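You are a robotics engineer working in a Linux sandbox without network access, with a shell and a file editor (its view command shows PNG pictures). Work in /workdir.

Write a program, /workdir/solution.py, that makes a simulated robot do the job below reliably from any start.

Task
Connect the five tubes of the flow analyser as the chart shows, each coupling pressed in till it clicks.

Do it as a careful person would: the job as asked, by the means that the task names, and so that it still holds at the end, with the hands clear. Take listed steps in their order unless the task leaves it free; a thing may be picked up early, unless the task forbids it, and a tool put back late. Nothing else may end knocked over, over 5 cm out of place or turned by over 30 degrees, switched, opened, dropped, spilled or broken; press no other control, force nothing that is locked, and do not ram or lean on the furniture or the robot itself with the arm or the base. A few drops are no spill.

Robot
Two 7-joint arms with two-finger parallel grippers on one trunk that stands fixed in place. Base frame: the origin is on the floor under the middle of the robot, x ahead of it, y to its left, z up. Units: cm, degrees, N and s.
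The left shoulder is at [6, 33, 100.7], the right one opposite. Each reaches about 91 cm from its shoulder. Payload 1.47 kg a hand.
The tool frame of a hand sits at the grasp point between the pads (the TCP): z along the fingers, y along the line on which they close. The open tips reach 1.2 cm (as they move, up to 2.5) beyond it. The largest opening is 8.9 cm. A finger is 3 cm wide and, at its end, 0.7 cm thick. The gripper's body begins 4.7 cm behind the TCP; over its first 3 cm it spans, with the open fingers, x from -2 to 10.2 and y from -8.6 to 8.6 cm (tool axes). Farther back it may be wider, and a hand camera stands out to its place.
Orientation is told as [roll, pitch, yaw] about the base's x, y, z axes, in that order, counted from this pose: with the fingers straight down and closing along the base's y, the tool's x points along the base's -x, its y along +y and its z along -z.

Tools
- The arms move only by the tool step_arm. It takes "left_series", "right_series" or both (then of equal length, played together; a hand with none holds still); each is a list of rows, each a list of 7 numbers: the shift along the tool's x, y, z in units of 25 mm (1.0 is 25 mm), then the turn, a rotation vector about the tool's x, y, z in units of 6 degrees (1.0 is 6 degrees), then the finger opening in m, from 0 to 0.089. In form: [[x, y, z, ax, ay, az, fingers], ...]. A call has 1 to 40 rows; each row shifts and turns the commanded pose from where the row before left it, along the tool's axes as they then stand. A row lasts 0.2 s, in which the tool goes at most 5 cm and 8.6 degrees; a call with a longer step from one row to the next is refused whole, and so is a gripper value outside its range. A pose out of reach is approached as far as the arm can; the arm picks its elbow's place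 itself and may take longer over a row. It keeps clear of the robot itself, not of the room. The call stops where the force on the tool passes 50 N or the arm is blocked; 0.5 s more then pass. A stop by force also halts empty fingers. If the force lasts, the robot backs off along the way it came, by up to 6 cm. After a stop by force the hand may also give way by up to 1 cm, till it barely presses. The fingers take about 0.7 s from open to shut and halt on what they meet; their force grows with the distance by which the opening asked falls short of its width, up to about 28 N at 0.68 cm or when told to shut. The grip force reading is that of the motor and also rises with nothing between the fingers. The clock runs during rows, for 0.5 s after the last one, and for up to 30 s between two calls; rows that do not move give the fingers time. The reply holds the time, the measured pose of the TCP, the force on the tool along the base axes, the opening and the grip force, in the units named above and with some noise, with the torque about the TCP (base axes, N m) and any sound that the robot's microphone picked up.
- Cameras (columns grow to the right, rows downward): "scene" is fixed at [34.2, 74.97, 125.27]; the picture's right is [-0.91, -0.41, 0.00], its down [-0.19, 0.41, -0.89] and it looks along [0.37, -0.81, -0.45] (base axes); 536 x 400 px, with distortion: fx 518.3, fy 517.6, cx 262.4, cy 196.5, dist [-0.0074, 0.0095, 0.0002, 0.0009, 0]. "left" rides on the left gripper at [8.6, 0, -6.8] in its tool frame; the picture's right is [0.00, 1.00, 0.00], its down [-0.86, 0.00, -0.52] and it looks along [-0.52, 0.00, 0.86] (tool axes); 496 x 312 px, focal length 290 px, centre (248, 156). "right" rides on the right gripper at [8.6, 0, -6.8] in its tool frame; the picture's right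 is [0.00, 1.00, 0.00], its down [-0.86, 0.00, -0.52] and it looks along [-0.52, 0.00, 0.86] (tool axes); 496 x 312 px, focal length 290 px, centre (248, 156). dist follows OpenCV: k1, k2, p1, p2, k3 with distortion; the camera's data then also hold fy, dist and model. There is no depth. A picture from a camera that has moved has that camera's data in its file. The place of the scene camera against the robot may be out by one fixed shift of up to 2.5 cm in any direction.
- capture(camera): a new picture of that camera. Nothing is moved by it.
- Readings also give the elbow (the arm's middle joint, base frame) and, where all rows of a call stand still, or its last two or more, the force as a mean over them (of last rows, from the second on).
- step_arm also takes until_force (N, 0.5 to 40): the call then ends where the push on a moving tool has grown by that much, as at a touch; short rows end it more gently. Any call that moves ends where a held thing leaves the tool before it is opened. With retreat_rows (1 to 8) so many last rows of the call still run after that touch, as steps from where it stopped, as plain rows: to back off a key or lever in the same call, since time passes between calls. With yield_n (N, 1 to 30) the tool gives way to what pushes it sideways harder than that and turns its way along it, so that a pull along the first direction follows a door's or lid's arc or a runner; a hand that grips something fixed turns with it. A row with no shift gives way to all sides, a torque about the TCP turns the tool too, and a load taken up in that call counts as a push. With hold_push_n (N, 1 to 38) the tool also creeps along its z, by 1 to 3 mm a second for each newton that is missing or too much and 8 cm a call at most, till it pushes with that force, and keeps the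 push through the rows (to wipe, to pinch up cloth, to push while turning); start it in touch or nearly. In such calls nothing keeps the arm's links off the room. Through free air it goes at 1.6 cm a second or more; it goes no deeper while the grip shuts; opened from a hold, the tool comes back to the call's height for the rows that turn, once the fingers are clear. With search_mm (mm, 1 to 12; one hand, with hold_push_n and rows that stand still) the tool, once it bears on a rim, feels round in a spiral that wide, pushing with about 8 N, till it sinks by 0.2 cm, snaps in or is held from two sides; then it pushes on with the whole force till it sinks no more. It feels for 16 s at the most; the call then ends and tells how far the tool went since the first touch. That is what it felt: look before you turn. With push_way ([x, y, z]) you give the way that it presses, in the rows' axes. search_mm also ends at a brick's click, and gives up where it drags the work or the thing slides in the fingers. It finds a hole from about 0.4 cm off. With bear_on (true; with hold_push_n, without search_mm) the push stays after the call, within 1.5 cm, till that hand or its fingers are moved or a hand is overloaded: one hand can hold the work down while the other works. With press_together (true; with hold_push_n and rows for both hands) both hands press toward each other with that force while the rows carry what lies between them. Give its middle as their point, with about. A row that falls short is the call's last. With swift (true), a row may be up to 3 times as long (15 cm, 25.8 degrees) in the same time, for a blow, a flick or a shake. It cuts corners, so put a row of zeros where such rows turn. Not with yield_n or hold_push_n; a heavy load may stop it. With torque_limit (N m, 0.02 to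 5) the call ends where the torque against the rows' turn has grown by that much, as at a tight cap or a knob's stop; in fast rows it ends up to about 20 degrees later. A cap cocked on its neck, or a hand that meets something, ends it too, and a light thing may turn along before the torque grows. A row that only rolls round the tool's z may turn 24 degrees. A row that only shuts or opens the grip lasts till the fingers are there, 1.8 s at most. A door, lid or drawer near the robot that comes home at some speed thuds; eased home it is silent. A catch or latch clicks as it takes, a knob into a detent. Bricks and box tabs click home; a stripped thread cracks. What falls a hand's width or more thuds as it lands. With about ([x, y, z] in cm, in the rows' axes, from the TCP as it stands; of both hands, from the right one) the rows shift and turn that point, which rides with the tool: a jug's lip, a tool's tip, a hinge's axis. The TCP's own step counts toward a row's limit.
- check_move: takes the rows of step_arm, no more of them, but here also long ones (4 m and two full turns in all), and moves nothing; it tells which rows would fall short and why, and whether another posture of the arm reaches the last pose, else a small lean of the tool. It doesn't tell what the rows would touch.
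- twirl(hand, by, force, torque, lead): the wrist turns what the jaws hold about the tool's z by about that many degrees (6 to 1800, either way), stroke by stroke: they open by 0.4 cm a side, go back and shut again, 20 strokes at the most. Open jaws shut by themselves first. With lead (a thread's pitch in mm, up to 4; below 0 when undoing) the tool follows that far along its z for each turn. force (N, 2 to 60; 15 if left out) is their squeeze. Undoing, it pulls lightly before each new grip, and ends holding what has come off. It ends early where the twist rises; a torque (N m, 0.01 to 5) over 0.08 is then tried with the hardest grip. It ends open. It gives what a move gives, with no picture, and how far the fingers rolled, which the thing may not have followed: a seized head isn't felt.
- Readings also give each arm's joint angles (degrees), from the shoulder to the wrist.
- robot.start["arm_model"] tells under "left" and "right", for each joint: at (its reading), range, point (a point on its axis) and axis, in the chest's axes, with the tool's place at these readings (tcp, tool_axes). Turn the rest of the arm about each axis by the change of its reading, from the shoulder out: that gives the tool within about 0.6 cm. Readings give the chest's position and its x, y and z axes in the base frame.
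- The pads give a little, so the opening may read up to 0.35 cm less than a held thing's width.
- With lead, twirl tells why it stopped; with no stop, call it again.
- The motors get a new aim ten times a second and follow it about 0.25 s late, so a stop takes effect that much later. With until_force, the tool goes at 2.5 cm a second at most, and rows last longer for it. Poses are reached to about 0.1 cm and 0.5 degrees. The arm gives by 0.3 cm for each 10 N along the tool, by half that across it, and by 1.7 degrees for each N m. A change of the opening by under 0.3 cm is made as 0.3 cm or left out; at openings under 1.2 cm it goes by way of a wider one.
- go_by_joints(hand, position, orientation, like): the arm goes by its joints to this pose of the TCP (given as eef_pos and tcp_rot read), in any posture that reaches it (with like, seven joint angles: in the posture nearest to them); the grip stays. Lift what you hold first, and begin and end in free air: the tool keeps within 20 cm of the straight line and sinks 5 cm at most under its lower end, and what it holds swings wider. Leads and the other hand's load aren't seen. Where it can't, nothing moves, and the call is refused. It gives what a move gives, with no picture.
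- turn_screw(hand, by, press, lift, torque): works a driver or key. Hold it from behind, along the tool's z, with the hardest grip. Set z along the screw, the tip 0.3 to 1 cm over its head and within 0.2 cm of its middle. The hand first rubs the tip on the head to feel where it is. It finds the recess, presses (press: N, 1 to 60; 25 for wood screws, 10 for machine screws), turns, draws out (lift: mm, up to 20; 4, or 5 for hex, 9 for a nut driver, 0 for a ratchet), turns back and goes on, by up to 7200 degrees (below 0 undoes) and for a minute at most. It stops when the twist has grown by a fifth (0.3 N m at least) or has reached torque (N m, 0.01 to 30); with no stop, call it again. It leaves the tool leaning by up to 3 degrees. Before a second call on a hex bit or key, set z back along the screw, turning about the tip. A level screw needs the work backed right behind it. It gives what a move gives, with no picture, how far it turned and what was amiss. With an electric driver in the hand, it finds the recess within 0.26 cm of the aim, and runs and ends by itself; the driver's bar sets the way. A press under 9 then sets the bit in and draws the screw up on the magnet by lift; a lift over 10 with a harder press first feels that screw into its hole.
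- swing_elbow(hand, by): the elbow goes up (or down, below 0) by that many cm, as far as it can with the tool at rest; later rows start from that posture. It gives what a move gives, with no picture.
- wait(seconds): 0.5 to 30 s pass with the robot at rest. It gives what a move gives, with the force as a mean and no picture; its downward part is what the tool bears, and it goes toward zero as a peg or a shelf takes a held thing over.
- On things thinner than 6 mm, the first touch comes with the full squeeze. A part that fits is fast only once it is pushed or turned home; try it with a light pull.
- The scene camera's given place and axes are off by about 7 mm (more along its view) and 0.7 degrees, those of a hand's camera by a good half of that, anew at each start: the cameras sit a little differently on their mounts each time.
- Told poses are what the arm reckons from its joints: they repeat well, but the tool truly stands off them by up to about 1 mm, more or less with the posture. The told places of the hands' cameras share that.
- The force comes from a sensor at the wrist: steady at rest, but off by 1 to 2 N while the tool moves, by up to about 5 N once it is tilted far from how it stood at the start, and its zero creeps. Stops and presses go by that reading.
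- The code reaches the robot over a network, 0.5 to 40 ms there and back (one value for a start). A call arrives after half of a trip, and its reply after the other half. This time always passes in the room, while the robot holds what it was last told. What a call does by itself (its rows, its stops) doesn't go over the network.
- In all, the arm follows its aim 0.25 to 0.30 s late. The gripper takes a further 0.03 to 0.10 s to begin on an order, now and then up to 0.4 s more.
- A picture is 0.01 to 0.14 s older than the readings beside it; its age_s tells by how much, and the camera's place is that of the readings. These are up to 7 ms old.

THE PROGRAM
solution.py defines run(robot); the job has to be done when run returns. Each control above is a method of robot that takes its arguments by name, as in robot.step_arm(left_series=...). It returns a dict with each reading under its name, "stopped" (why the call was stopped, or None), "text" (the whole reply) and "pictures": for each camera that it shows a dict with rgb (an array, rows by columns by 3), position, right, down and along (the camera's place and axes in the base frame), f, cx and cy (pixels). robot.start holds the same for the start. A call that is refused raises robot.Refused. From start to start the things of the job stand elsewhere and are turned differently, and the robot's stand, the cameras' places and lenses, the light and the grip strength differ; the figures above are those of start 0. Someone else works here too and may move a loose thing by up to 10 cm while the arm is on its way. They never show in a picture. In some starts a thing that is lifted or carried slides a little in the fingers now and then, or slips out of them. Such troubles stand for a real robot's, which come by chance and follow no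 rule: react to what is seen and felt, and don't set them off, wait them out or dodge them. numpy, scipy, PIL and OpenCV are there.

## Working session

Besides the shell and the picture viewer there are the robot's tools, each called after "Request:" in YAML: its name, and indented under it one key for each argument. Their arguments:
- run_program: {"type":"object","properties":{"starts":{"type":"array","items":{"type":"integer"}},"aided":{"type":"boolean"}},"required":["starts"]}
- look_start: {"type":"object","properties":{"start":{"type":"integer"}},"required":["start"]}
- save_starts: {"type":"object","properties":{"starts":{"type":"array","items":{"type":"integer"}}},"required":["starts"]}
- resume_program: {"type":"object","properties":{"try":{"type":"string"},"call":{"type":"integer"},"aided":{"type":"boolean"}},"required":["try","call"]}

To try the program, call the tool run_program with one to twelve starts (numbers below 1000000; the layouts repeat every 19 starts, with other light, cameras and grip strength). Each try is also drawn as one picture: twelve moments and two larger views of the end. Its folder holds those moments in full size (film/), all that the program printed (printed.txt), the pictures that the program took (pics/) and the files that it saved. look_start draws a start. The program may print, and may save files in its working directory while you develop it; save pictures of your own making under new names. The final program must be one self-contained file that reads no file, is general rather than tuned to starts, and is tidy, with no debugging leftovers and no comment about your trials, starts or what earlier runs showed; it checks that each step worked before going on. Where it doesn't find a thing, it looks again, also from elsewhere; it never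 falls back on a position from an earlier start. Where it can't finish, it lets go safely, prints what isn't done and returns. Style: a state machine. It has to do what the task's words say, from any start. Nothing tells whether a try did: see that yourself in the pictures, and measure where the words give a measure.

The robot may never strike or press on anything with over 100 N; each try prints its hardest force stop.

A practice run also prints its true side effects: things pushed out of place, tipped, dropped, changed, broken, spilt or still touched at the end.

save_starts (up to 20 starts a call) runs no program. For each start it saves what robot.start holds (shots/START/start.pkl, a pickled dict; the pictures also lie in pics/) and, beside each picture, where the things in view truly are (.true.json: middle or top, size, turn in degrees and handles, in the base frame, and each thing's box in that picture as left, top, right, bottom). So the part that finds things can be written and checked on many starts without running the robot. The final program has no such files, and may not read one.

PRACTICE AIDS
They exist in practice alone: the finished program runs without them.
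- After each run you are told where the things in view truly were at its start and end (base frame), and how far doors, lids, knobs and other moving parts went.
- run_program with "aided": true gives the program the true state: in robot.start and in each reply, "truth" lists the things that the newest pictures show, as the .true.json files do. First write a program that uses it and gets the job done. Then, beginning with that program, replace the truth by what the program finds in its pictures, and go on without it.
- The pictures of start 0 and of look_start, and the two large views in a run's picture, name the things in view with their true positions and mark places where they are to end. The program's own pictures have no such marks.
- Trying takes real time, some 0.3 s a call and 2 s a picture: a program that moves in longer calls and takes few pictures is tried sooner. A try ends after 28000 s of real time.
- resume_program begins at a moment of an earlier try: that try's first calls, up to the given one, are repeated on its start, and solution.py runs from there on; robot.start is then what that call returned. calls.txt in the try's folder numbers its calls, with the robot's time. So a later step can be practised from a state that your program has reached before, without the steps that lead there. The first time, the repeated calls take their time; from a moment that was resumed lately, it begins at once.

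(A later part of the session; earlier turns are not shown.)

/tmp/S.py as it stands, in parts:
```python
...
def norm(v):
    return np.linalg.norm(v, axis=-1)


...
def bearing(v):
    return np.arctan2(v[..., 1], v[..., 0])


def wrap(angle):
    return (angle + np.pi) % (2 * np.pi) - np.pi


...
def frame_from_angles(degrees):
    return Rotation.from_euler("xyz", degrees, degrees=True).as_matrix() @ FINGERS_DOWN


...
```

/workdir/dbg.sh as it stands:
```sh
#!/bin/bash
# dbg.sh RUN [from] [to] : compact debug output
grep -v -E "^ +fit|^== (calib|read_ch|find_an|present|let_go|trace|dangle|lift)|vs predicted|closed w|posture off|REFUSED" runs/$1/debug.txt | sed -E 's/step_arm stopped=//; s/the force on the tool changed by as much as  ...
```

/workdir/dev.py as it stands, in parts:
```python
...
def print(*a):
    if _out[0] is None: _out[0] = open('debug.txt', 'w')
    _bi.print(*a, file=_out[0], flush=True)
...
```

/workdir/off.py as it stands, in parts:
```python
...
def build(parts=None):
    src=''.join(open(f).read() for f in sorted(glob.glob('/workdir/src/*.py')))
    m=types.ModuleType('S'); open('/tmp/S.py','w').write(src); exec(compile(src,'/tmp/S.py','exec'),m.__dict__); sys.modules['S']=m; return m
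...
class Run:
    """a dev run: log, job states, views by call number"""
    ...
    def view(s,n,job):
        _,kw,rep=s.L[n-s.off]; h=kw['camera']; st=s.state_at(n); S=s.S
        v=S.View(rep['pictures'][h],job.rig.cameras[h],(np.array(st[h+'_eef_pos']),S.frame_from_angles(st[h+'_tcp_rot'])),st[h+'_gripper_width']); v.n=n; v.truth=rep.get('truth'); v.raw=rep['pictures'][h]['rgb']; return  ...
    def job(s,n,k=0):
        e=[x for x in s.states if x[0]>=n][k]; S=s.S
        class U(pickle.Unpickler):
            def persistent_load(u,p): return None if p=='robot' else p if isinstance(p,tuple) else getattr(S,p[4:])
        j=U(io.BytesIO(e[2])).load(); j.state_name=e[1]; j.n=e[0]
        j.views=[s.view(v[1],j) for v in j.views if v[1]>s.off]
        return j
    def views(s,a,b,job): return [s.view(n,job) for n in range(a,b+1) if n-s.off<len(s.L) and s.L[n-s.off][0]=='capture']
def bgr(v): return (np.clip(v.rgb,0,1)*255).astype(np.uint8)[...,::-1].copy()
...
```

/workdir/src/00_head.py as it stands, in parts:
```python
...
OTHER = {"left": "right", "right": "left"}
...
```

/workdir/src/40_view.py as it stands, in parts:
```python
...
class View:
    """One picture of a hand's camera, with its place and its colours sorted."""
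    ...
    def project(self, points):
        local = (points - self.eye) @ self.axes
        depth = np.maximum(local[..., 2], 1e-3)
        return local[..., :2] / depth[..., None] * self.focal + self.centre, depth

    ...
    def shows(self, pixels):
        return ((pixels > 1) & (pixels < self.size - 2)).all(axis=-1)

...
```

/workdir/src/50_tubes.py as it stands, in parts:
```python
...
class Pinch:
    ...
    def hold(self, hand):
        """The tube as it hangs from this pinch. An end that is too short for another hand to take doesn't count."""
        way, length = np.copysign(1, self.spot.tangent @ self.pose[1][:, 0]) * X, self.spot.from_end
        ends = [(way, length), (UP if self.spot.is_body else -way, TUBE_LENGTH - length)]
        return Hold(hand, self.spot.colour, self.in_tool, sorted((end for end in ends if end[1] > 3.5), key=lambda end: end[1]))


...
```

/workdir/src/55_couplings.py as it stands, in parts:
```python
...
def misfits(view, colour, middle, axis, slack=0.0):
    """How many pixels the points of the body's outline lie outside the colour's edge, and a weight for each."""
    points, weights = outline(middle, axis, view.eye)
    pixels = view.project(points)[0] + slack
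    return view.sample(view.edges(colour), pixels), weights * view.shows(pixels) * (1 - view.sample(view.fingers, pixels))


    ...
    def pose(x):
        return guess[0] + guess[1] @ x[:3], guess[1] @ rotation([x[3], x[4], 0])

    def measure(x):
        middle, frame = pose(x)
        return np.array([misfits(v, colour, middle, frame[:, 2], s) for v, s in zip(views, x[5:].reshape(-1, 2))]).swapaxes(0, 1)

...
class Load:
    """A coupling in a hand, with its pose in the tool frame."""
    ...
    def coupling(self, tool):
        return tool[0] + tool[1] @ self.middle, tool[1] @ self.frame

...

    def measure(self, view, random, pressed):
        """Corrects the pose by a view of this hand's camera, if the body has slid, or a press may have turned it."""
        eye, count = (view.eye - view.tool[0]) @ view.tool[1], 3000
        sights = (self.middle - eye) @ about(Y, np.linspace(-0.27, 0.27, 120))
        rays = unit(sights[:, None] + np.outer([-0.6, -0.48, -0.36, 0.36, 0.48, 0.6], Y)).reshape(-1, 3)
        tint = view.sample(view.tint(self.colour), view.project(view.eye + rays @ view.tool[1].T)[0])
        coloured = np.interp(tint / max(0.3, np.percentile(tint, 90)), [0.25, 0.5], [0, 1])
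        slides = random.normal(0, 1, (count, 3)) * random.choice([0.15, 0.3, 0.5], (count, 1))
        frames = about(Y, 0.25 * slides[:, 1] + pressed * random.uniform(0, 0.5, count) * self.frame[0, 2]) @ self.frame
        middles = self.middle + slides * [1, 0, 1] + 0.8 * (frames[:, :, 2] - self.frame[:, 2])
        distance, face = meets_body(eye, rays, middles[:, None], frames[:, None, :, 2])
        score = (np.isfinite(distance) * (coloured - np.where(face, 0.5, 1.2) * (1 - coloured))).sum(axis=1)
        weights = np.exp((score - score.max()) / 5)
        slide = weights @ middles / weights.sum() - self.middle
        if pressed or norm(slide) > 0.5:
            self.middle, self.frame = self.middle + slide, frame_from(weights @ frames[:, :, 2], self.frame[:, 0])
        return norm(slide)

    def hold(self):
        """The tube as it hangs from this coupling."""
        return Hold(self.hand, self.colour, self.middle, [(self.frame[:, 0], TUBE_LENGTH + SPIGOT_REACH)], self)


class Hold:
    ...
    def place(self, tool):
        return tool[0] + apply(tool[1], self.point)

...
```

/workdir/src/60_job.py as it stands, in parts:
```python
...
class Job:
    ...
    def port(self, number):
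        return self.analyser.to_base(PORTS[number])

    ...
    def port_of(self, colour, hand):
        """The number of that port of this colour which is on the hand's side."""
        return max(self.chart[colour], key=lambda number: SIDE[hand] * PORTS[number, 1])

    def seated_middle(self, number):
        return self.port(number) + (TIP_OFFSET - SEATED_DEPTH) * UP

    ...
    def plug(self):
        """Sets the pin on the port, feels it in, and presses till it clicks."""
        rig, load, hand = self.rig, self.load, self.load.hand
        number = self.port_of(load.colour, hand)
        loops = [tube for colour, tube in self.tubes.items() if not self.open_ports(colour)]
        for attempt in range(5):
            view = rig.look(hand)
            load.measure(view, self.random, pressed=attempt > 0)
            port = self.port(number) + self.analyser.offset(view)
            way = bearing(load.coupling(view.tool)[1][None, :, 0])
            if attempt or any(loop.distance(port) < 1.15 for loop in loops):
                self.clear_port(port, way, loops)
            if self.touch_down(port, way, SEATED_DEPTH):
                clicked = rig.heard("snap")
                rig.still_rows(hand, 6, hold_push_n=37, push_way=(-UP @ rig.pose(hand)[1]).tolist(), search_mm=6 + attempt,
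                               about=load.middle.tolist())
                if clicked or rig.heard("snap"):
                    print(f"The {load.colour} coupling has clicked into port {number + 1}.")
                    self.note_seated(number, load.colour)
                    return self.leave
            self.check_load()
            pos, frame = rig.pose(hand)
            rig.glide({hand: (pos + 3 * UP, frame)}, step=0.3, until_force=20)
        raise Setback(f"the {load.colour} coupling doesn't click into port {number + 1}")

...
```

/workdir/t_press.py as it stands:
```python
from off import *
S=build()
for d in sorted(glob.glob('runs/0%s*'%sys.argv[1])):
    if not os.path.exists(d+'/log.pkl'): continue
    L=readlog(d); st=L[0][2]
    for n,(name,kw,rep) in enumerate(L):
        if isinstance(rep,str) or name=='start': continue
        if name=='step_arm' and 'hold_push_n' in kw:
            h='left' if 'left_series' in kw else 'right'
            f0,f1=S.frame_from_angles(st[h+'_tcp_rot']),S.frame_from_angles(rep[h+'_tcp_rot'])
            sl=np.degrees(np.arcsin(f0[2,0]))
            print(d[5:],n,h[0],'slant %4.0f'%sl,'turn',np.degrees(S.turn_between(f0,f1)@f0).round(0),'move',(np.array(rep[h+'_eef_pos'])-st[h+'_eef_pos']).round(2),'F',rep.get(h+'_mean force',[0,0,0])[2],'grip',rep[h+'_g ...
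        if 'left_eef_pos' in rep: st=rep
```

```bash
cd /workdir; cp -r src old/src_028; for s in 121 123 124; do echo "#### $s"; ./dbg.sh 028_start$s | grep -E "^(plug|unplug|recover|survey|pinch|ease|part|try_again)|SETBACK" | sed -E 's/\[[0-9]+\] went: /w/g; s/ \| CLEAR \|/ C/g; s/ \| slid / s/g' | cut -c1-230; done
```

```text
#### 121
survey [18] t25 | seated []
pinch [42] t45 | pinch red left at [19.6 21.2 -0.9] cost 2.4 from_end 5.5 tilt 32
part [61] t99 | CAUGHT True 0.2 | convey left [-1. 30. 44.] True [-0.8 29.9 43.8] w 0.2 | convey right [1. -28. 37.] True [1.1 -27.6 37.1] w 0.2 | convey right [1. -36. 41.] True [0.9 -35.9 41.0] w 0.2 | convey right [1. -36. 19.]
plug [154] t323 s0.1 | [158] snap |The red coupling has clicked into port 1. | port 1 left s 26- way 67
plug [164] t348 s0.1 | [168] snap |The red coupling has clicked into port 4. | port 4 right s 20- way -37
survey [171] t364 | seated [1, 4]
pinch [189] t386 | pinch orange right at [11.6 -23.2 -2.1] cost 2.9 from_end 6.5 tilt 33
plug [316] t680 s0.0 | [320] snap |The orange coupling has clicked into port 10. | port 10 right s 43+ way 15
plug [326] t705 s0.5 s0.3 C slid 0.3 C slid 0.2 C slid 0.1 CSETBACK the orange coupling doesn't click into port 9
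recover [359] t830 | convey left [3. -13. -2.] True [1.7 -12.2 2.5] w 1.4
survey [364] t844 | seated [1, 4, 10]
unplug [390] t871 | [406] t907 heard=pop 
ease [446] t992
plug [452] t1021 s0.0 | [456] snap |The orange coupling has clicked into port 9. | port 9 left s 49+ way -52
plug [461] t1047 s0.1 | [465] snap |The orange coupling has clicked into port 10. | port 10 right s 18+ way 8
survey [468] t1064 | seated [1, 4, 9, 10]
pinch [486] t1086 | pinch blue left at [-0.4 31.7 -4.2] cost 0.4 from_end 6.5 tilt 0
plug [570] t1291 s0.1 | [574] snap |The blue coupling has clicked into port 3. | port 3 left s 14+ way -83
plug [579] t1314 s0.0 | [583] snap |The blue coupling has clicked into port 6. | port 6 right s 3- way -7
survey [586] t1330 | seated [1, 3, 4, 6, 9, 10]
pinch [604] t1352 | pinch yellow right at [8.2 -37.1 0.8] cost 1.1 from_end 7.4 tilt 14
screen [614] t1387 | convey right [-1. -21. 46.] True [-1.2 -21.3 45.9] w 0.2 | traced 48 | FUMBLE | [628] t1424 heard=thud  |SETBACK the yellow tube slipped out of the right hand
recover [630] t1426
survey [634] t1435 | seated [1, 3, 4, 6, 9, 10]
pinch [666] t1473 | pinch yellow right at [6.0 5.7 3.4] cost 0.7 from_end 5.5 tilt 14
plug [791] t1765 s0.1 | [795] snap |The yellow coupling has clicked into port 5. | port 5 right s 8- way -37
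plug [800] t1789 s0.0 C [807] snap |The yellow coupling has clicked into port 2. | port 2 left s -3- way 75
survey [810] t1814 | seated [1, 2, 3, 4, 5, 6, 9, 10]
pinch [828] t1836 | pinch green right at [4.9 -34.0 -2.3 ] cost 0.6 from_end 5.6 tilt 9
plug [888] t1980 s0.1 C [895] snap |The green coupling has clicked into port 8. | port 8 right s 43- way -90
carry [899] t2007 | FUMBLE |SETBACK the green coupling slipped out of the left hand
recover [902] t2012
survey [906] t2020 | seated [1, 2, 3, 4, 5, 6, 8, 9, 10]
unplug [932] t2047 | [947] t2081 heard=pop  |SETBACK the green tube, or the arm that holds it, was held back
recover [948] t2083 | convey right [1. -36. 32.] True [1.0 -36.0 32.1] w 1.4 | convey right [1. -36. 24.] True [1.0 -36.0 24.2] w 1.4 | convey right [19. -36. -2.] True [18.8 -34.1 0.1] w 1.4
survey [955] t2126 | seated [1, 2, 3, 4, 5, 6, 9, 10]
pinch [980] t2152 | pinch green right at [7.4 -37.1 -2.6] cost 0.5 from_end 5.5 tilt 9
plug [1053] t2335 s0.0 s0.2 C w[0.1, 1.0, -0.2] s0.0 C w[-0.3, 0.0, -0.6] s0.0 C slid 0.0 CSETBACK the green coupling doesn't click into port 8
recover [1082] t2415
#### 123
survey [19] t25 | seated []
pinch [43] t50 | pinch green right at [-7.1 -17.0 -4.1] cost 6.6 from_end 0.0 tilt 17
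plug [121] t234 s0.0 | [125] snap |The green coupling has clicked into port 8. | port 8 right s 14- way -7
plug [130] t258 s0.1 | [134] snap |The green coupling has clicked into port 7. | port 7 left s 20+ way -30
survey [137] t274 | seated [7, 8]
pinch [155] t294 | pinch orange right at [-3.6 -33.2 -4.4] cost 0.6 from_end 5.5 tilt 0
plug [232] t462 s0.0 | [236] snap |The orange coupling has clicked into port 10. | port 10 right s 49+ way -37
plug [241] t485 s0.1 | [245] snap |The orange coupling has clicked into port 9. | port 9 left s 54+ way -98
survey [248] t501 | seated [7, 8, 9, 10]
pinch [268] t522 | pinch blue left at [-2.0 34.5 -4.2] cost 0.4 from_end 5.5 tilt 0
plug [338] t683 s0.0 | [342] snap |The blue coupling has clicked into port 3. | port 3 left s -20+ way 37
plug [347] t706 s0.0 | [351] snap |The blue coupling has clicked into port 6. | port 6 right s 37+ way 30
survey [354] t722 | seated [3, 6, 7, 8, 9, 10]
pinch [372] t742 | pinch yellow left at [20.6 38.6 -4.0] cost 2.3 from_end 6.5 tilt 29
screen [383] t775 | convey left [-1. 21. 46.] True [-0.9 20.7 46.0] w 0.2 | traced 63 | FUMBLE | [394] t804 heard=thud, thud  |SETBACK the yellow tube slipped out of the left hand
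recover [396] t806
survey [400] t814 | seated [3, 6, 7, 8, 9, 10]
pinch [433] t859 | pinch yellow right at [-12.2 10.5 -4.2] cost 0.4 from_end 5.4 tilt 0
plug [521] t1063 s0.0 | [525] snap |The yellow coupling has clicked into port 5. | port 5 right s 37- way -82
plug [530] t1090 s0.1 | [534] snap |The yellow coupling has clicked into port 2. | port 2 left s 3- way 8
survey [537] t1107 | seated [2, 3, 5, 6, 7, 8, 9, 10]
pinch [556] t1132 | pinch red left at [11.6 31.0 -4.0] cost 1.9 from_end 9.6 tilt 32
inspect [626] t1283 |SETBACK no red coupling is seen hanging from the right hand
recover [648] t1311 | convey right [1. -36. 52.] True [1.0 -36.3 52.0] w 1.4 | convey right [1. -36. 24.] True [1.1 -36.0 24.3] w 1.4 | convey right [19. -36. -2.] True [18.7 -34.9 -0.2] w 1.4
survey [655] t1363 | [670] the held thing left the tool; the commanded pose is now the  | seated [2, 3, 5, 6, 7, 8, 9, 10]
pinch [687] t1403 | pinch red right at [12.2 -35.4 -4.4] cost 1.4 from_end 6.5 tilt 32
plug [789] t1635 s0.1 | w[0.1, 0.0, -0.7] s0.4 C w[0.1, 0.0, -0.5] s0.0 C w[0.0, -0.0, -0.2] s0.1 C slid 0.0 C w[-0.1, -0.1, -0.4] |SETBACK the red coupling doesn't click into port 4
recover [826] t1755 | convey left [1. 36. 32.] True [1.0 36.0 32.1] w 1.4 | convey left [1. 36. 24.] True [0.7 36.1 24.3] w 1.4 | convey left [19. 36. -2.] True [18.7 35.2 -2.1] w 1.4
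survey [838] t1804 | seated [2, 3, 5, 6, 7, 8, 9, 10]
pinch [869] t1851 | pinch red left at [5.7 32.5 -3.2] cost 0.4 from_end 6.8 tilt 0
ease [944] t2018
plug [947] t2059 s0.1 | [951] snap |The red coupling has clicked into port 1. | port 1 left s 3- way 97
carry [955] t2077 | FUMBLE |SETBACK the red coupling slipped out of the right hand
recover [958] t2081
survey [962] t2089 | seated [1, 2, 3, 5, 6, 7, 8, 9, 10]
unplug [988] t2118 | [1005] t2154 heard=pop 
plug [1057] t2277 s0.1 | [1061] snap |The red coupling has clicked into port 4. | port 4 right s 15- way -45
plug [1066] t2300 s0.0 | [1070] snap |The red coupling has clicked into port 1. | port 1 left s 22- way 30
survey [1073] t2315 | seated [1, 2, 3, 4, 5, 6, 7, 8, 9, 10]
#### 124
survey [18] t22 | seated []
pinch [43] t47 | pinch orange right at [-1.0 -5.2 1.0] cost 2.1 from_end 7.5 tilt 0
plug [135] t249 s0.0 | [139] snap |The orange coupling has clicked into port 10. | port 10 right s 43+ way 23
plug [145] t276 s0.0 | w[0.0, 0.0, -1.1] s0.0 C w[-0.0, 0.1, -0.8] s0.0 C [165] snap |The orange coupling has clicked into port 9. | port 9 left s 20- way 143
survey [168] t326 | seated [9, 10]
pinch [188] t352 | pinch red left at [0.1 38.5 -4.7] cost 1.0 from_end 6.6 tilt 0
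plug [301] t605 s0.1 | [305] snap |The red coupling has clicked into port 1. | port 1 left s -14+ way 52
plug [311] t634 s0.1 | [315] snap |The red coupling has clicked into port 4. | port 4 right s -9- way -8
survey [318] t651 | seated [1, 4, 9, 10]
pinch [338] t675 | pinch green right at [-0.1 -39.9 -1.4 ] cost 0.6 from_end 5.6 tilt 14
plug [425] t887 s0.0 | [429] snap |The green coupling has clicked into port 8. | port 8 right s 8- way 15
plug [434] t914 s0.0 | w[-0.0, 0.0, -0.6] s0.0 C w[-0.1, -0.0, -0.7] s0.0 C w[-0.3, 0.2, -0.5] s0.0 C slid 0.4 CSETBACK the green coupling doesn't click into port 7
recover [471] t1030 | convey left [3. -6. -2.] True [5.2 -5.3 3.4] w 1.4
survey [477] t1043 | seated [1, 4, 8, 9, 10]
unplug [504] t1072 | [521] t1108 heard=pop 
plug [553] t1187 s0.0 | [557] snap |The green coupling has clicked into port 7. | port 7 left s 43- way 172
plug [563] t1210 s0.3 | [567] snap |The green coupling has clicked into port 8. | port 8 right s 23+ way -38
survey [570] t1227 | seated [1, 4, 7, 8, 9, 10]
pinch [589] t1248 | pinch yellow left at [15.7 20.5 -4.2] cost 6.4 from_end 5.5 tilt 29
screen [600] t1281 | convey left [-1. 21. 46.] True [-1.0 20.4 46.0] w 0.2 | traced 54 | FUMBLE | [613] t1308 heard=thud, thud  |SETBACK the yellow tube slipped out of the left hand
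recover [615] t1311
survey [619] t1318 | seated [1, 4, 7, 8, 9, 10]
pinch [651] t1369 | pinch yellow left at [-3.7 16.3 -0.0] cost 1.7 from_end 5.6 tilt 14
try_again [696] t1476
ease [748] t1568
ease [748] t1568
ease [748] t1568
ease [748] t1568
ease [748] t1568 |SETBACK the left hand has no way to port 2
recover [748] t1568 | convey right [1. -36. 54.] True [1.4 -35.5 54.3] w 1.4 | convey right [1. -36. 24.] True [1.0 -35.9 24.1] w 1.4 | convey right [19. -36. -2.] True [18.8 -35.8 -2.4] w 1.4
survey [759] t1645 | seated [1, 4, 7, 8, 9, 10]
pinch [787] t1681 | pinch blue left at [-14.9 16.2 -4.0] cost 1.1 from_end 6.4 tilt 9 |SETBACK the left hand closed on nothing, or on more than the blue tube
recover [798] t1706
survey [798] t1706 | seated [1, 4, 7, 8, 9, 10]
pinch [824] t1736 | pinch yellow right at [9.6 -34.4 -4.6] cost 1.6 from_end 7.6 tilt 0
plug [900] t1921 s0.1 | w[-0.0, 0.0, -0.6] s0.0 C w[-0.5, -0.2, -0.6] s0.0 C w[-0.8, -0.4, -0.5] s0.0 C slid 0.0 CSETBACK the yellow coupling doesn't click into port 5
recover [937] t2045 | convey left [1. 36. 32.] True [1.0 36.0 32.4] w 1.4 | convey left [1. 36. 24.] True [1.3 36.1 23.9] w 1.4 | convey left [19. 36. -2.] True [19.6 35.7 -1.9] w 1.4
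survey [947] t2088 | seated [1, 4, 7, 8, 9, 10]
pinch [975] t2120 | pinch yellow left at [6.6 36.5 -1.4] cost 0.7 from_end 5.0 tilt 0 |SETBACK the yellow tube is no longer where it was seen
recover [981] t2136
survey [981] t2136 | seated [1, 4, 7, 8, 9, 10]
pinch [1008] t2162 | pinch yellow left at [6.7 40.1 -3.3] cost 1.3 from_end 5.6 tilt 14 |SETBACK the left hand closed on nothing, or on more than the yellow tube
recover [1018] t2190
survey [1018] t2190 | seated [1, 4, 7, 8, 9, 10]
pinch [1045] t2220 | pinch blue left at [-6.6 22.7 -4.7] cost 2.4 from_end 9.9 tilt 0
ease [1104] t2340
plug [1107] t2374 s0.2 | [1111] snap |The blue coupling has clicked into port 3. | port 3 left s 9+ way -15
plug [1116] t2399 s0.1 | [1120] snap |The blue coupling has clicked into port 6. | port 6 right s 3+ way 150
```

```bash
cd /workdir; cat calls.py | head -20; python3 calls.py 028_start124 434 452 | cut -c1-175; python3 t_press.py 28 2>&1 | grep -v SNAP | cut -c1-140
```

```text
from off import *
S=build(); R=Run(S,sys.argv[1]); j=R.job(int(sys.argv[2])); A=j.analyser
for n in range(int(sys.argv[2]),int(sys.argv[3])+1):
    nm,kw,rep=R.L[n]
    if isinstance(rep,str) or nm=='capture': print(n,nm,kw.get('camera','REF')); continue
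    hs=[h for h in S.HANDS if h+'_series' in kw or kw.get('hand')==h]
    print(n,nm[:4],'t%.0f'%rep['t'],*['%s %s F%s w%.2f'%(h[0],A.to_local(np.array(rep[h+'_eef_pos'])).round(1),np.array(rep[h+'_contact_force']),rep[h+'_gripper_width']) for h in hs],kw.get('until_force',''),'STOP'*bool(rep['stopped']),rep.get('heard') or '')
434 step t914 l [-1.1 -5.3  8.6] F[ 0.5 -0.9  0. ] w1.47   
435 capture left
436 step t916 l [-1.1 -5.3  5.4] F[ 0.5 -1.1  0. ] w1.47 5  
437 step t918 l [-1.  -5.3  4.4] F[ 0.8 -1.4  0.4] w1.47 3 STOP 
438 step t922 l [-1.1 -5.3  3.5] F[ 0.6 -0.6  2.1] w1.47  STOP 
439 step t924 l [-1.1 -5.4  6.5] F[ 0.4 -0.7 -0.2] w1.47 20  
440 capture left
441 step t925 l [-0.8 -6.4  5.4] F[ 0.5 -0.7 -0.1] w1.47 5  
442 step t927 l [-0.9 -6.3  4.4] F[ 0.4 -0.6  0.2] w1.47 3 STOP 
443 step t932 l [-0.6 -4.3  4.5] F[ 0.8 -0.9 -0.3] w1.47 5  
444 step t934 l [-1.3 -5.3  5.3] F[ 0.7 -1.   0. ] w1.47 5  
445 step t935 l [-1.2 -5.3  4.3] F[ 0.5 -1.   0.2] w1.47 3 STOP 
446 step t942 l [-1.3 -5.3  3.3] F[ 0.8 -0.9  0.2] w1.47  STOP 
447 step t945 l [-1.3 -5.3  6.3] F[ 0.6 -0.9 -0.3] w1.47 20  
448 capture left
449 step t946 l [-2.5 -5.2  5.1] F[ 0.8 -1.1 -0.3] w1.47 5  
450 step t948 l [-2.4 -5.1  4.2] F[ 0.8 -1.1  0.2] w1.47 3 STOP 
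451 step t954 l [-0.7 -6.   4.3] F[ 0.8 -1.  -0.2] w1.47 5  
452 step t955 l [-1.5 -5.2  5. ] F[ 0.6 -1.1 -0.1] w1.47 5  
028_start121 330 l slant   63 turn [-1.  1.  2.] move [-0.27  0.65 -0.26] F 7.74 grip 27.9 dt 17.3 None search None
028_start121 338 l slant   62 turn [-0.  0. -0.] move [ 0.73  0.32 -0.3 ] F 8.03 grip 27.2 dt 17.1 None search None
028_start121 346 l slant   74 turn [ 3. -1. -1.] move [ 0.26  0.32 -0.12] F 8.22 grip 27.6 dt 17.2 None search None
028_start121 358 l slant   78 turn [-2. -1.  1.] move [ 0.04  0.49 -0.14] F 8.41 grip 27.7 dt 17.2 None search None
028_start121 1057 r slant   49 turn [ 1. -0. -0.] move [ 0.06  0.68 -0.59] F 7.64 grip 27.8 dt 17.2 None search None
028_start121 1065 r slant   73 turn [ 3. -4.  2.] move [ 0.16  1.11 -0.26] F 10.72 grip 28.1 dt 13.6 None search  it sank and bears again,
028_start121 1073 r slant   80 turn [-1. -7. -0.] move [-0.28  0.07 -0.67] F 10.81 grip 27.8 dt 11.8 None search  it sank and bears again,
028_start123 793 r slant   61 turn [-0.  3.  0.] move [ 0.18  0.05 -0.95] F 13.83 grip 28.0 dt 4.2 None search  it sank and bears again,
028_start123 801 r slant   78 turn [-0. -1. -0.] move [ 0.17  0.04 -0.58] F 13.05 grip 27.8 dt 7.8 None search  it sank and bears again,
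028_start123 809 r slant   80 turn [-0. -0.  1.] move [ 0.02 -0.03 -0.49] F 11.63 grip 27.7 dt 10.0 None search  it sank and bears again,
028_start123 817 r slant   80 turn [ 1. -1. -0.] move [ 0.13 -0.01 -0.34] F 8.87 grip 27.8 dt 17.1 None search None
028_start123 825 r slant   84 turn [ 3.  2. -2.] move [-0.17 -0.15 -0.49] F 10.9 grip 27.6 dt 15.7 None search  it sank and bears again,
028_start124 149 l slant   14 turn [-1. -1. -0.] move [ 0.11  0.05 -1.28] F 11.98 grip 28.3 dt 3.9 None search  it sank and bears again,
028_start124 157 l slant   18 turn [-0. -0. -0.] move [-0.02  0.11 -0.91] F 11.3 grip 28.3 dt 3.9 None search  it sank and bears again,
028_start124 438 l slant   43 turn [1. 1. 0.] move [-0.07 -0.02 -0.83] F 10.8 grip 27.9 dt 3.8 None search  it sank and bears again,
028_start124 446 l slant   47 turn [1. 1. 1.] move [-0.1  -0.04 -0.95] F 13.25 grip 27.7 dt 6.7 None search  it sank and bears again,
028_start124 454 l slant   54 turn [-0.  1. -0.] move [-0.4   0.3  -0.62] F 8.74 grip 28.0 dt 7.3 None search  it sank and bears again,
028_start124 462 l slant   63 turn [-1.  1.  0.] move [-0.55  0.45 -0.56] F 9.87 grip 28.5 dt 17.1 None search None
028_start124 470 l slant   70 turn [1. 1. 0.] move [-0.99  0.42 -0.32] F 7.82 grip 28.0 dt 17.3 None search None
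028_start124 904 r slant   43 turn [ 0.  1. -0.] move [-0.07 -0.07 -0.91] F 11.94 grip 27.6 dt 3.7 None search  it sank and bears again,
028_start124 912 r slant   51 turn [-1.  2.  0.] move [-0.54 -0.28 -0.61] F 8.84 grip 28.1 dt 8.9 None search  it sank and bears again,
028_start124 920 r slant   56 turn [-0.  2.  0.] move [-0.74 -0.43 -0.59] F 9.12 grip 28.1 dt 15.6 None search  it sank and bears again,
028_start124 928 r slant   59 turn [1. 1. 0.] move [ 0.66 -0.09 -0.09] F 8.02 grip 27.8 dt 17.1 None search None
028_start124 936 r slant   64 turn [ 1.  1. -0.] move [ 0.64 -0.01 -0.09] F 8.01 grip 28.1 dt 17.2 None search None
```

```bash
cd /workdir; cat > /tmp/x.py <<'EOF'
import pickle,cv2,numpy as np
def load(run):
    f=open('/workdir/runs/%s/log.pkl'%run,'rb');L=[]
    while True:
        try:L.append(pickle.load(f))
        except EOFError:break
    return L
rows=[]
for run,a,b in (('028_start121',326,359),('028_start121',1053,1082),('028_start123',789,826),('028_start124',434,471),('028_start124',900,937)):
    L=load(run); ims=[]
    for n in range(a+1,b):
        if L[n][0]=='capture':
            p=list(L[n][2]['pictures'].values())[0]['rgb']; im=cv2.resize(p[110:300,140:356,::-1],None,fx=1.55,fy=1.2); cv2.putText(im,'%s %d'%(run[-3:],n),(3,14),0,0.5,(255,255,255),1); ims.append(im)
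    ims=[ims[0],ims[1],ims[2],ims[-1]]; rows.append(np.hstack(ims)); del L
cv2.imwrite('/workdir/v/a.png',np.vstack(rows))
EOF
python3 - < /tmp/x.py
```

```text
(no output)
```

View /workdir/v/a.png

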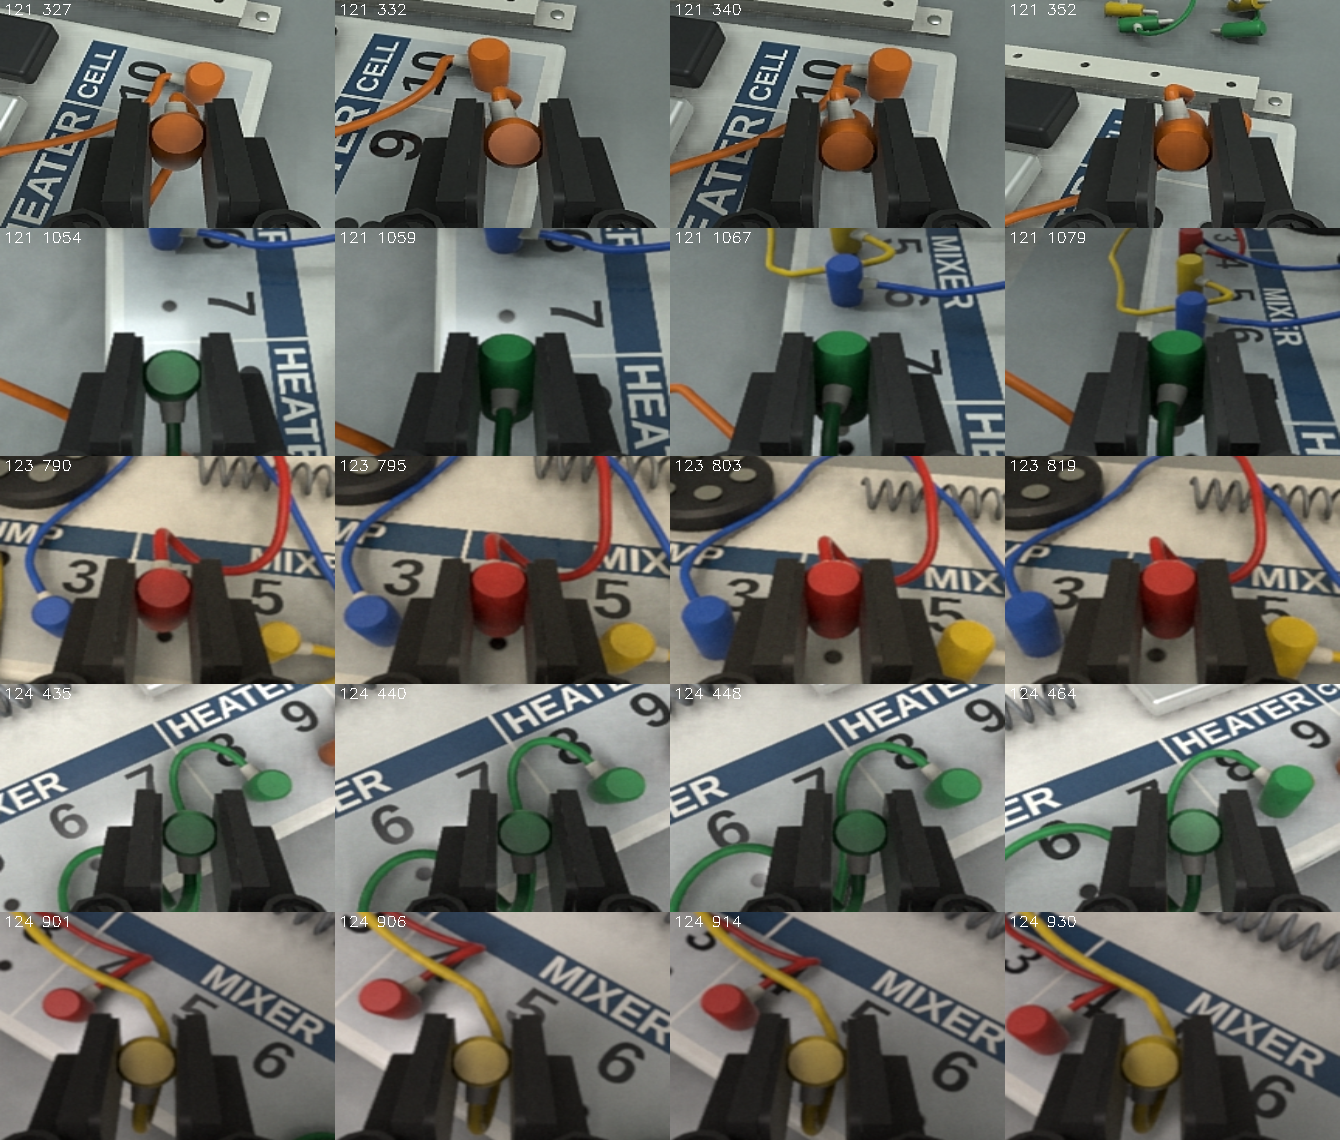

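```bash
cd /workdir; grep -n "def \|^class " off.py | cut -c1-150; cat > /tmp/x.py <<'EOF'
from off import *
S=build(); R=Run(S,'028_start121'); last=None
for n,(nm,kw,rep) in enumerate(R.L):
    if n<150 or isinstance(rep,str) or nm!='capture': continue
    for t in rep.get('truth',[]):
        if t['name']=='red coupling' and t['centre'][1]>1 and t['centre'][2]<81:
            key=(tuple(np.round(t['centre'],1)),round(t.get('tilt',0)/2)*2)
            if key!=last: print(n,t['centre'],t.get('tilt'),t.get('yaw'))
            last=key
print(t)
for n in (157,158,159,160,161): print(n,R.L[n][2].get('heard'),R.L[n][2]['text'][-420:] if n==158 else '')
EOF
python3 - < /tmp/x.py | cut -c1-600 | head -40
```

```text
3:def build(parts=None):
6:def readlog(d):
13:def rundir(s): return sorted(glob.glob('/workdir/runs/*_start%d'%s))[-1]
14:def shots(d):
23:def views_of(S,d):
28:def calibrated(S,k):
32:def ortho(v,A,u0,u1,v0,v1,w,ppc,ticks=0):
43:def room_of(S,V,A):
47:class Plan:
49:    def __init__(s,A,S,v0=-50,v1=48,ppc=10,u0=-17,u1=30,h=14):
54:    def top(s,l): return int((s.v1-l[1])*s.ppc),int((s.u1-l[0])*s.ppc)
55:    def side(s,l): return int((s.v1-l[1])*s.ppc),int((s.u1-s.u0+s.h-6-l[2])*s.ppc)
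56:    def dots(s,P,col,r=1,th=-1):
59:    def line(s,P,col,th=1):
64:class Run:
66:    def __init__(s,S,name):
73:    def state_at(s,n):
75:    def view(s,n,job):
78:    def job(s,n,k=0):
81:            def persistent_load(u,p): return None if p=='robot' else p if isinstance(p,tuple) else getattr(S,p[4:])
85:    def views(s,a,b,job): return [s.view(n,job) for n in range(a,b+1) if n-s.off<len(s.L) and s.L[n-s.off][0]=='capture']
86:def bgr(v): return (np.clip(v.rgb,0,1)*255).astype(np.uint8)[...,::-1].copy()
87:def crop(S,v,colour,at,cs=(),half=45,z=3,mask=True):
99:def case(S,f):
110:def sheet(ims,cols,out='v/a.png',s=1,labels=None): grid(ims,out,cols,s,labels=labels)
111:def traces(S,k):
165 [62.5, 3.7, 79.2] 3 149.0
813 [62.5, 3.8, 79.3] 2 152.0
{'name': 'tubing chart', 'centre': [96.8, -14.2, 86.3], 'size': [42.0, 19.3, 26.5], 'yaw': -92.0, 'tilt': 0, 'foot_top_z': [73.0, 99.5]}
157 None 
158 snap , -8.1, 52.6, -90.9]
right_elbow: [18.31, -30.79, 127.72]
left joints allow a turn about the tool's z of: [100.0, -300.0]
the left tool went since the first touch: [0.1, -0.03, -0.79]
chest position: [0.0, -0.01, 100.7]
chest axes: [[1.0, 0.0, 0.0], [0.0, 1.0, 0.0], [0.0, 0.0, 1.0]]
heard: snap
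stopped in row 6 (left hand): it sank and bears again, or is held from two sides; the commanded pose is now the measured one
159 None 
160 None 
161 None 
```

```bash
cd /workdir; sed -n 64,85p off.py; cat > /tmp/x.py <<'EOF'
from off import *
S=build(); R=Run(S,'028_start121'); j=R.job(171); ims=[]
for n in [155]+list(range(172,190))+list(range(811,828)):
    if R.L[n][0]!='capture': continue
    v=R.view(n,j); p,d=v.project(j.port(0)[None]+[0,0,1.5]); p=p[0]
    if not v.shows(p) : continue
    h=int(5*290/d[0]); im=cv2.getRectSubPix(bgr(v),(2*h,2*h),(float(p[0]),float(p[1]))); im=cv2.resize(im,(220,220),interpolation=cv2.INTER_CUBIC); cv2.putText(im,str(n),(3,14),0,0.5,(255,255,255),1); ims.append(im)
ims=ims[:5]+ims[-5:]
cv2.imwrite('v/a.png',np.vstack([np.hstack(ims[:5]),np.hstack(ims[5:])]))
EOF
python3 - < /tmp/x.py
```

```text
class Run:
    """a dev run: log, job states, views by call number"""
    def __init__(s,S,name):
        s.S=S; s.d=sorted(glob.glob('/workdir/runs/%s*'%name))[0]; s.L=readlog(s.d); s.states=[]
        with open(s.d+'/states.pkl','rb') as f:
            while True:
                try: s.states.append(pickle.load(f))
                except Exception: break
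        s.off=s.states[0][0]
    def state_at(s,n):
        return next(r for _,_,r in s.L[n-s.off::-1] if not isinstance(r,str) and 'left_eef_pos' in r)
    def view(s,n,job):
        _,kw,rep=s.L[n-s.off]; h=kw['camera']; st=s.state_at(n); S=s.S
        v=S.View(rep['pictures'][h],job.rig.cameras[h],(np.array(st[h+'_eef_pos']),S.frame_from_angles(st[h+'_tcp_rot'])),st[h+'_gripper_width']); v.n=n; v.truth=rep.get('truth'); v.raw=rep['pictures'][h]['rgb']; return v
    def job(s,n,k=0):
        e=[x for x in s.states if x[0]>=n][k]; S=s.S
        class U(pickle.Unpickler):
            def persistent_load(u,p): return None if p=='robot' else p if isinstance(p,tuple) else getattr(S,p[4:])
        j=U(io.BytesIO(e[2])).load(); j.state_name=e[1]; j.n=e[0]
        j.views=[s.view(v[1],j) for v in j.views if v[1]>s.off]
        return j
    def views(s,a,b,job): return [s.view(n,job) for n in range(a,b+1) if n-s.off<len(s.L) and s.L[n-s.off][0]=='capture']
```

View /workdir/v/a.png

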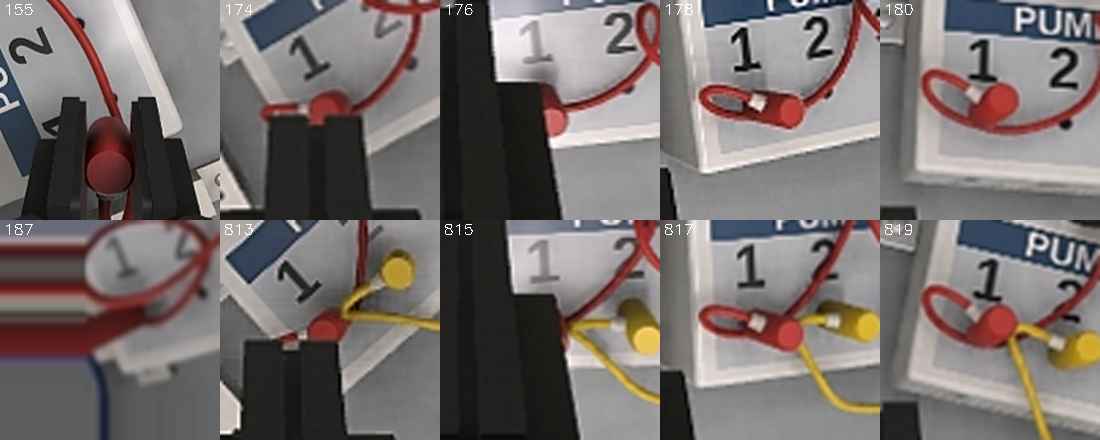

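```bash
cd /workdir; grep -o "hold_push_n=[0-9]*" -r old/*/60_job.py | sort | uniq -c; cat > /tmp/x.py <<'EOF'
from off import *
import re,gc
S=build(); rows=[]
for d in sorted(glob.glob('runs/02[4578]_*')):
    R=Run(S,d[5:]); st=R.states
    for i,(n,name,_) in enumerate(st):
        if name!='plug' or i+1>=len(st): continue
        try: j=R.job(n,[x[1] for x in st if x[0]>=n].index('plug'))
        except Exception as e: print('skip',e); continue
        end=st[i+1][0]; load=j.load; h=load.hand; num=j.port_of(load.colour,h); port=j.port(num)
        tool=j.rig.pose(h); way=S.bearing(load.coupling(tool)[1][:,0])
        pr=[(m,R.L[m]) for m in range(n+1,end+1) if R.L[m][1].get('hold_push_n')]
        if not pr: continue
        rep=pr[0][1][2]; pose=(np.array(rep[h+'_eef_pos']),S.frame_from_angles(rep[h+'_tcp_rot'])); est=load.coupling(pose)[0]-port
        went=rep.get('the %s tool went since the first touch'%h,[9,9,9]); snap='snap' in str(rep.get('heard'))
        tz=None
        for m in range(end,min(end+45,len(R.L))):
            r=R.L[m][2]
            if R.L[m][0]=='capture':
                T=[t['centre'][2] for t in r.get('truth',[]) if t['name']==load.colour+' coupling' and np.linalg.norm(np.array(t['centre'])-port-[0,0,1])<1.2]
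                if T: tz=T[0]; break
        if j.hold: o=j.hold.place(j.rig.pose(j.hold.hand))-port; info=(1,np.degrees(S.wrap(S.bearing(o)-way)),np.degrees(np.arctan2(o[2],S.norm(o[:2]))),S.norm(o))
        else:
            on=j.port_of(load.colour,S.OTHER[h]); o=j.port(on)-port; info=(2,np.degrees(S.wrap(S.bearing(o)-way)),np.degrees(lastway),S.norm(o))
        lastway=way
        rows.append((d[5:8]+d[14:],pr[0][0],num+1,np.degrees(way),np.degrees(np.arctan2(-load.frame[0,2],load.frame[2,2])),snap,went[2],est[2],tz,pr[0][1][1]['hold_push_n'],len(pr),*info))
    del R; gc.collect()
pickle.dump(rows,open('v/presses.pkl','wb'))
bad=lambda r:(not r[5]) or (r[8] or 0)>79.1
for k in (1,2):
    rr=[r for r in rows if r[11]==k]; print('kind',k,len(rr))
    for r in rr:
        if bad(r): print('  %s %d p%d way%.0f sl%.0f snap%d went%.2f est%.2f tz%s F%d n%d | rel%.0f r/o%.0f d%.0f'%(r[:11]+r[12:]))
    for lo,hi in ((0,45),(45,90),(90,135),(135,181)): s=[r for r in rr if lo<=abs(r[12])<hi]; print('  rel',lo,hi,len(s),sum(map(bad,s)))
good=[r for r in rows if not bad(r)]; print('est z pct',np.percentile([r[7] for r in good],[0,5,25,50,75,95,100]).round(2),'went',np.percentile([r[6] for r in good],[0,5,25,50,75,95,100]), set(r[9] for r in rows))
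EOF
python3 - < /tmp/x.py 2>&1 | cut -c1-200 | tail -40
```

```text
      1 old/src_027/60_job.py:hold_push_n=37
      1 old/src_028/60_job.py:hold_push_n=37
      1 old/src_ctx3/60_job.py:hold_push_n=
      1 old/src_ctx4/60_job.py:hold_push_n=37
      1 old/src_ctx5a/60_job.py:hold_push_n=37
      1 old/src_ctx6a/60_job.py:hold_push_n=37
      1 old/src_ctx7a/60_job.py:hold_push_n=37
      1 old/src_pre021/60_job.py:hold_push_n=37
      1 old/src_pre026/60_job.py:hold_push_n=37
      1 old/src_run020/60_job.py:hold_push_n=37
      1 old/src_run021/60_job.py:hold_push_n=37
      1 old/src_run024/60_job.py:hold_push_n=37
      1 old/src_run025/60_job.py:hold_push_n=37
kind 1 60
  02593 154 p9 way-68 sl43 snap0 went-0.69 est1.97 tzNone F37 n5 | rel9 r/o33 d22
  027119 117 p8 way-15 sl-20 snap0 went-0.54 est2.05 tz79.0 F37 n2 | rel129 r/o11 d19
  028121 158 p1 way67 sl26 snap1 went-0.79 est1.42 tz79.2 F37 n1 | rel-180 r/o35 d20
  028121 1057 p8 way-90 sl49 snap0 went-0.57 est2.30 tzNone F37 n3 | rel-173 r/o62 d16
  028123 793 p4 way7 sl60 snap0 went-0.73 est1.70 tzNone F37 n5 | rel49 r/o38 d19
  028124 904 p5 way-142 sl43 snap0 went-0.67 est1.75 tzNone F37 n5 | rel-137 r/o23 d22
  rel 0 45 18 1
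  rel 45 90 14 1
  rel 90 135 12 1
  rel 135 181 16 3
kind 2 53
  02465 243 p7 way60 sl43 snap1 went-1.05 est1.72 tz79.2 F37 n1 | rel-150 r/o-30 d4
  02474 425 p7 way67 sl37 snap0 went-1.05 est1.46 tz79.2 F37 n2 | rel-157 r/o-8 d4
  02580 266 p7 way-7 sl-20 snap0 went-0.52 est2.36 tzNone F37 n1 | rel-83 r/o-165 d4
  02580 386 p8 way173 sl23 snap0 went-0.67 est1.79 tzNone F37 n2 | rel-83 r/o-180 d4
  02591 492 p10 way-23 sl9 snap0 went-0.85 est1.65 tzNone F37 n5 | rel113 r/o-105 d4
  028121 330 p9 way-75 sl54 snap0 went-0.14 est2.19 tzNone F37 n4 | rel-15 r/o15 d4
  028124 149 p9 way142 sl14 snap0 went-1.15 est1.65 tz79.0 F37 n3 | rel128 r/o23 d4
  028124 438 p7 way150 sl43 snap0 went-0.62 est1.77 tzNone F37 n5 | rel120 r/o15 d4
  rel 0 45 6 1
  rel 45 90 17 2
  rel 90 135 21 3
  rel 135 181 9 2
est z pct [0.98 1.08 1.36 1.48 1.58 1.73 2.35] went [-1.97 -1.53 -1.18 -1.07 -0.93 -0.87 -0.85] {37}
```

```bash
cd /workdir; cat > /tmp/x.py <<'EOF'
from off import *
import gc
S=build(); out=[]; M=[]
hs=np.linspace(-0.5,0.8,27)
for d in sorted(glob.glob('runs/02[478]_*')):
    R=Run(S,d[5:]); st=R.states
    for i,(n,name,_) in enumerate(st[:-1]):
        end=st[i+1][0]
        if name=='survey':
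            j=R.job(n,[x[1] for x in st if x[0]>=n].index('survey'))
            if not j.seated: continue
            V=R.views(n+1,end,j)
            for num,c in j.seated.items():
                mid=j.seated_middle(num); T=[t['centre'][2] for v in V for t in (v.truth or []) if t['name']==c+' coupling' and np.linalg.norm(np.array(t['centre'])-mid)<1.5]
                if not T: continue
                per=[]
                for v in V:
                    off,w=S.misfits(v,c,mid+hs[:,None]*S.UP,np.tile(-S.UP,(len(hs),1))); per.append((off.astype(np.float32),w.astype(np.float32),v.eye-mid))
                out.append((d[5:8]+d[14:],n,num,c,T[0],per))
        if name=='plug' and d[5:8]!='024':
            j=R.job(n,[x[1] for x in st if x[0]>=n].index('plug')); V=R.views(n+1,end,j)
            for v in V: v.cache={}; v.masks=v.raw=v.rgb=v.grey=v.vivid=v.fingers=None
            if len(V)>1 or j.load.frame[0,2]<-0.75: M.append((d[5:8]+d[14:],j.load.__dict__.copy(),[{k:(x.astype(np.float16) if getattr(x,'ndim',0)==2 and x.size>99 else x) for k,x in v.__dict__.items() if k!='camera'} for v in V]))
    del R; gc.collect()
pickle.dump(out,open('v/rise.pkl','wb')); pickle.dump(M,open('v/meas.pkl','wb')); print(len(out),len(M))
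EOF
time python3 - < /tmp/x.py 2>&1 | tail -5
cat > /tmp/y.py <<'EOF'
import pickle,numpy as np
out=pickle.load(open('v/rise.pkl','rb')); hs=np.linspace(-0.5,0.8,27)
for name,sel in (('all',np.s_[:]),('top',np.s_[0:10]),('bottom',np.s_[20:30])):
  for sc in (1.0,):
    res=[]
    for run,n,num,c,tz,per in out:
        cost=sum((w[:,sel]*(np.minimum(np.abs(off[:,sel])/sc,2.0)-1.5)).sum(1) for off,w,e in per); p=np.exp(-(cost-cost.min())/1.0); res.append((p@hs)/p.sum())
    res=np.array(res); tz=np.array([o[4] for o in out]); hi=tz>79.1
    print(name,'normal',np.percentile(res[~hi],[0,1,5,50,95,99,100]).round(2),'raised',res[hi].round(2))
    print('   ',{c:np.median(res[~hi&np.array([o[3]==c for o in out])]).round(2).item() for c in ('red','orange','yellow','green','blue')})
EOF
python3 - < /tmp/y.py
```

```text
521 11
all normal [-0.49 -0.49 -0.29 -0.06  0.78  0.8   0.8 ] raised [-0.26  0.15  0.07  0.22  0.03  0.06 -0.05  0.08  0.1  -0.1  -0.02  0.18
  0.08 -0.03  0.13 -0.06 -0.04  0.1   0.04  0.06 -0.05  0.16 -0.21  0.14
  0.21 -0.38 -0.09 -0.01  0.15  0.14]
    {'red': -0.05, 'orange': -0.06, 'yellow': -0.06, 'green': -0.08, 'blue': -0.05}
top normal [-0.49 -0.48 -0.37 -0.17  0.61  0.73  0.78] raised [-0.28 -0.13 -0.04 -0.01 -0.    0.05 -0.05  0.07  0.   -0.1  -0.06  0.17
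  0.18 -0.09  0.23  0.28 -0.09  0.12  0.17  0.17 -0.06  0.23 -0.06  0.44
  0.23  0.05  0.44  0.05  0.14  0.14]
    {'red': -0.18, 'orange': -0.1, 'yellow': -0.17, 'green': -0.32, 'blue': -0.16}
bottom normal [-0.45 -0.37 -0.26  0.13  0.8   0.8   0.8 ] raised [ 0.36  0.41  0.33  0.43  0.7   0.43 -0.07 -0.11 -0.07 -0.14 -0.07 -0.37
 -0.02 -0.12 -0.06 -0.17 -0.12 -0.09 -0.08 -0.09 -0.12 -0.12 -0.1   0.05
 -0.32  0.12  0.04 -0.08  0.27  0.26]
    {'red': 0.15, 'orange': 0.02, 'yellow': 0.18, 'green': 0.16, 'blue': 0.15}
real	0m29.695s
user	0m27.872s
sys	0m2.760s
```

```bash
cd /workdir; cat > /tmp/y.py <<'EOF'
from off import *
import inspect as I, textwrap
S=build(); M=pickle.load(open('v/meas.pkl','rb')); src=open('src/55_couplings.py').read()
a=src.index('    def measure(self, view, random, pressed)'); b=src.index('    def hold(self):',a); base=textwrap.dedent(src[a:b])
def variant(*reps):
    s=base
    for x,y in reps: assert x in s,x; s=s.replace(x,y)
    g=dict(S.__dict__); exec(s,g); return g['measure']
mix=("pressed * random.uniform(0, 0.5, count)","pressed * np.maximum(0, random.uniform(-1.0, 0.5, count))")
tight=("(score - score.max()) / 5","(score - score.max()) / 10")
small=("0.25 * slides[:, 1]","0.12 * slides[:, 1]")
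V={'old':variant(),'mix':variant(mix),'mix+soft':variant(mix,tight),'mix+soft+small':variant(mix,tight,small)}
for run,ld,views in M:
    vs=[]
    for d in views:
        v=S.View.__new__(S.View); v.__dict__.update({k:(x.astype(np.float32) if getattr(x,'dtype',None)==np.float16 else x) for k,x in d.items()}); vs.append(v)
    line=[]
    for name,f in V.items():
        load=S.Load.__new__(S.Load); load.__dict__.update(ld); load0=S.Load.__new__(S.Load); load0.__dict__.update(ld); rnd=np.random.default_rng(0); es=[]
        for k,v in enumerate(vs[:3]):
            # undo the tool's re-aim: use the truth for the real pose
            f(load,v,rnd,k>0); c=load.coupling(v.tool)
            T=min([t for t in v.truth if t['name']==load.colour+' coupling'],key=lambda t:np.linalg.norm(t['centre']-c[0]))
            e=(c[0]+0.3*c[1][:,0]+0.62*c[1][:,2]-T['centre'])@c[1]
            es.append('%2.0f/%2d %4.1f'%(np.degrees(np.arccos(-c[1][2,2])),T['tilt'],e[0]))
        line.append(' '.join(es))
    print(run,vs[0].n,' | '.join([line[0],line[2]]))
EOF
python3 - < /tmp/y.py
```

```text
027117 160  0/ 0  0.0 |  0/ 0  0.0
027119 114  0/ 9 -0.1  4/ 9 -0.2 |  0/ 9 -0.1  1/ 9 -0.2
028121 327 12/ 1  0.3  5/23  0.0 13/32 -0.2 |  0/ 1  0.1  9/23 -0.1  5/32 -0.3
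028121 453  0/ 1  0.1 |  0/ 1  0.1
028121 1054  0/ 6 -0.2 24/37 -0.1 12/23 -0.1 |  0/ 6 -0.2 19/37 -0.1  6/23 -0.2
028123 233  0/ 1  0.1 |  0/ 1  0.1
028123 242  0/ 1 -0.0 |  0/ 1 -0.0
028123 790  0/ 1  0.1 14/ 7  0.3  3/ 5  0.3 |  0/ 1  0.1  6/ 7  0.3  6/ 5  0.2
028124 146  0/ 1  0.0  4/ 3  0.0  3/ 0  0.1 |  0/ 1  0.0  2/ 3  0.0  1/ 0  0.1
028124 435  0/ 2 -0.0  3/ 2 -0.0  6/ 2 -0.0 |  0/ 2 -0.0  1/ 2 -0.1  1/ 2 -0.2
028124 901  0/ 1  0.0  7/ 1  0.2  3/ 9  0.1 |  0/ 1  0.0  1/ 1  0.0  5/ 9 -0.0
```

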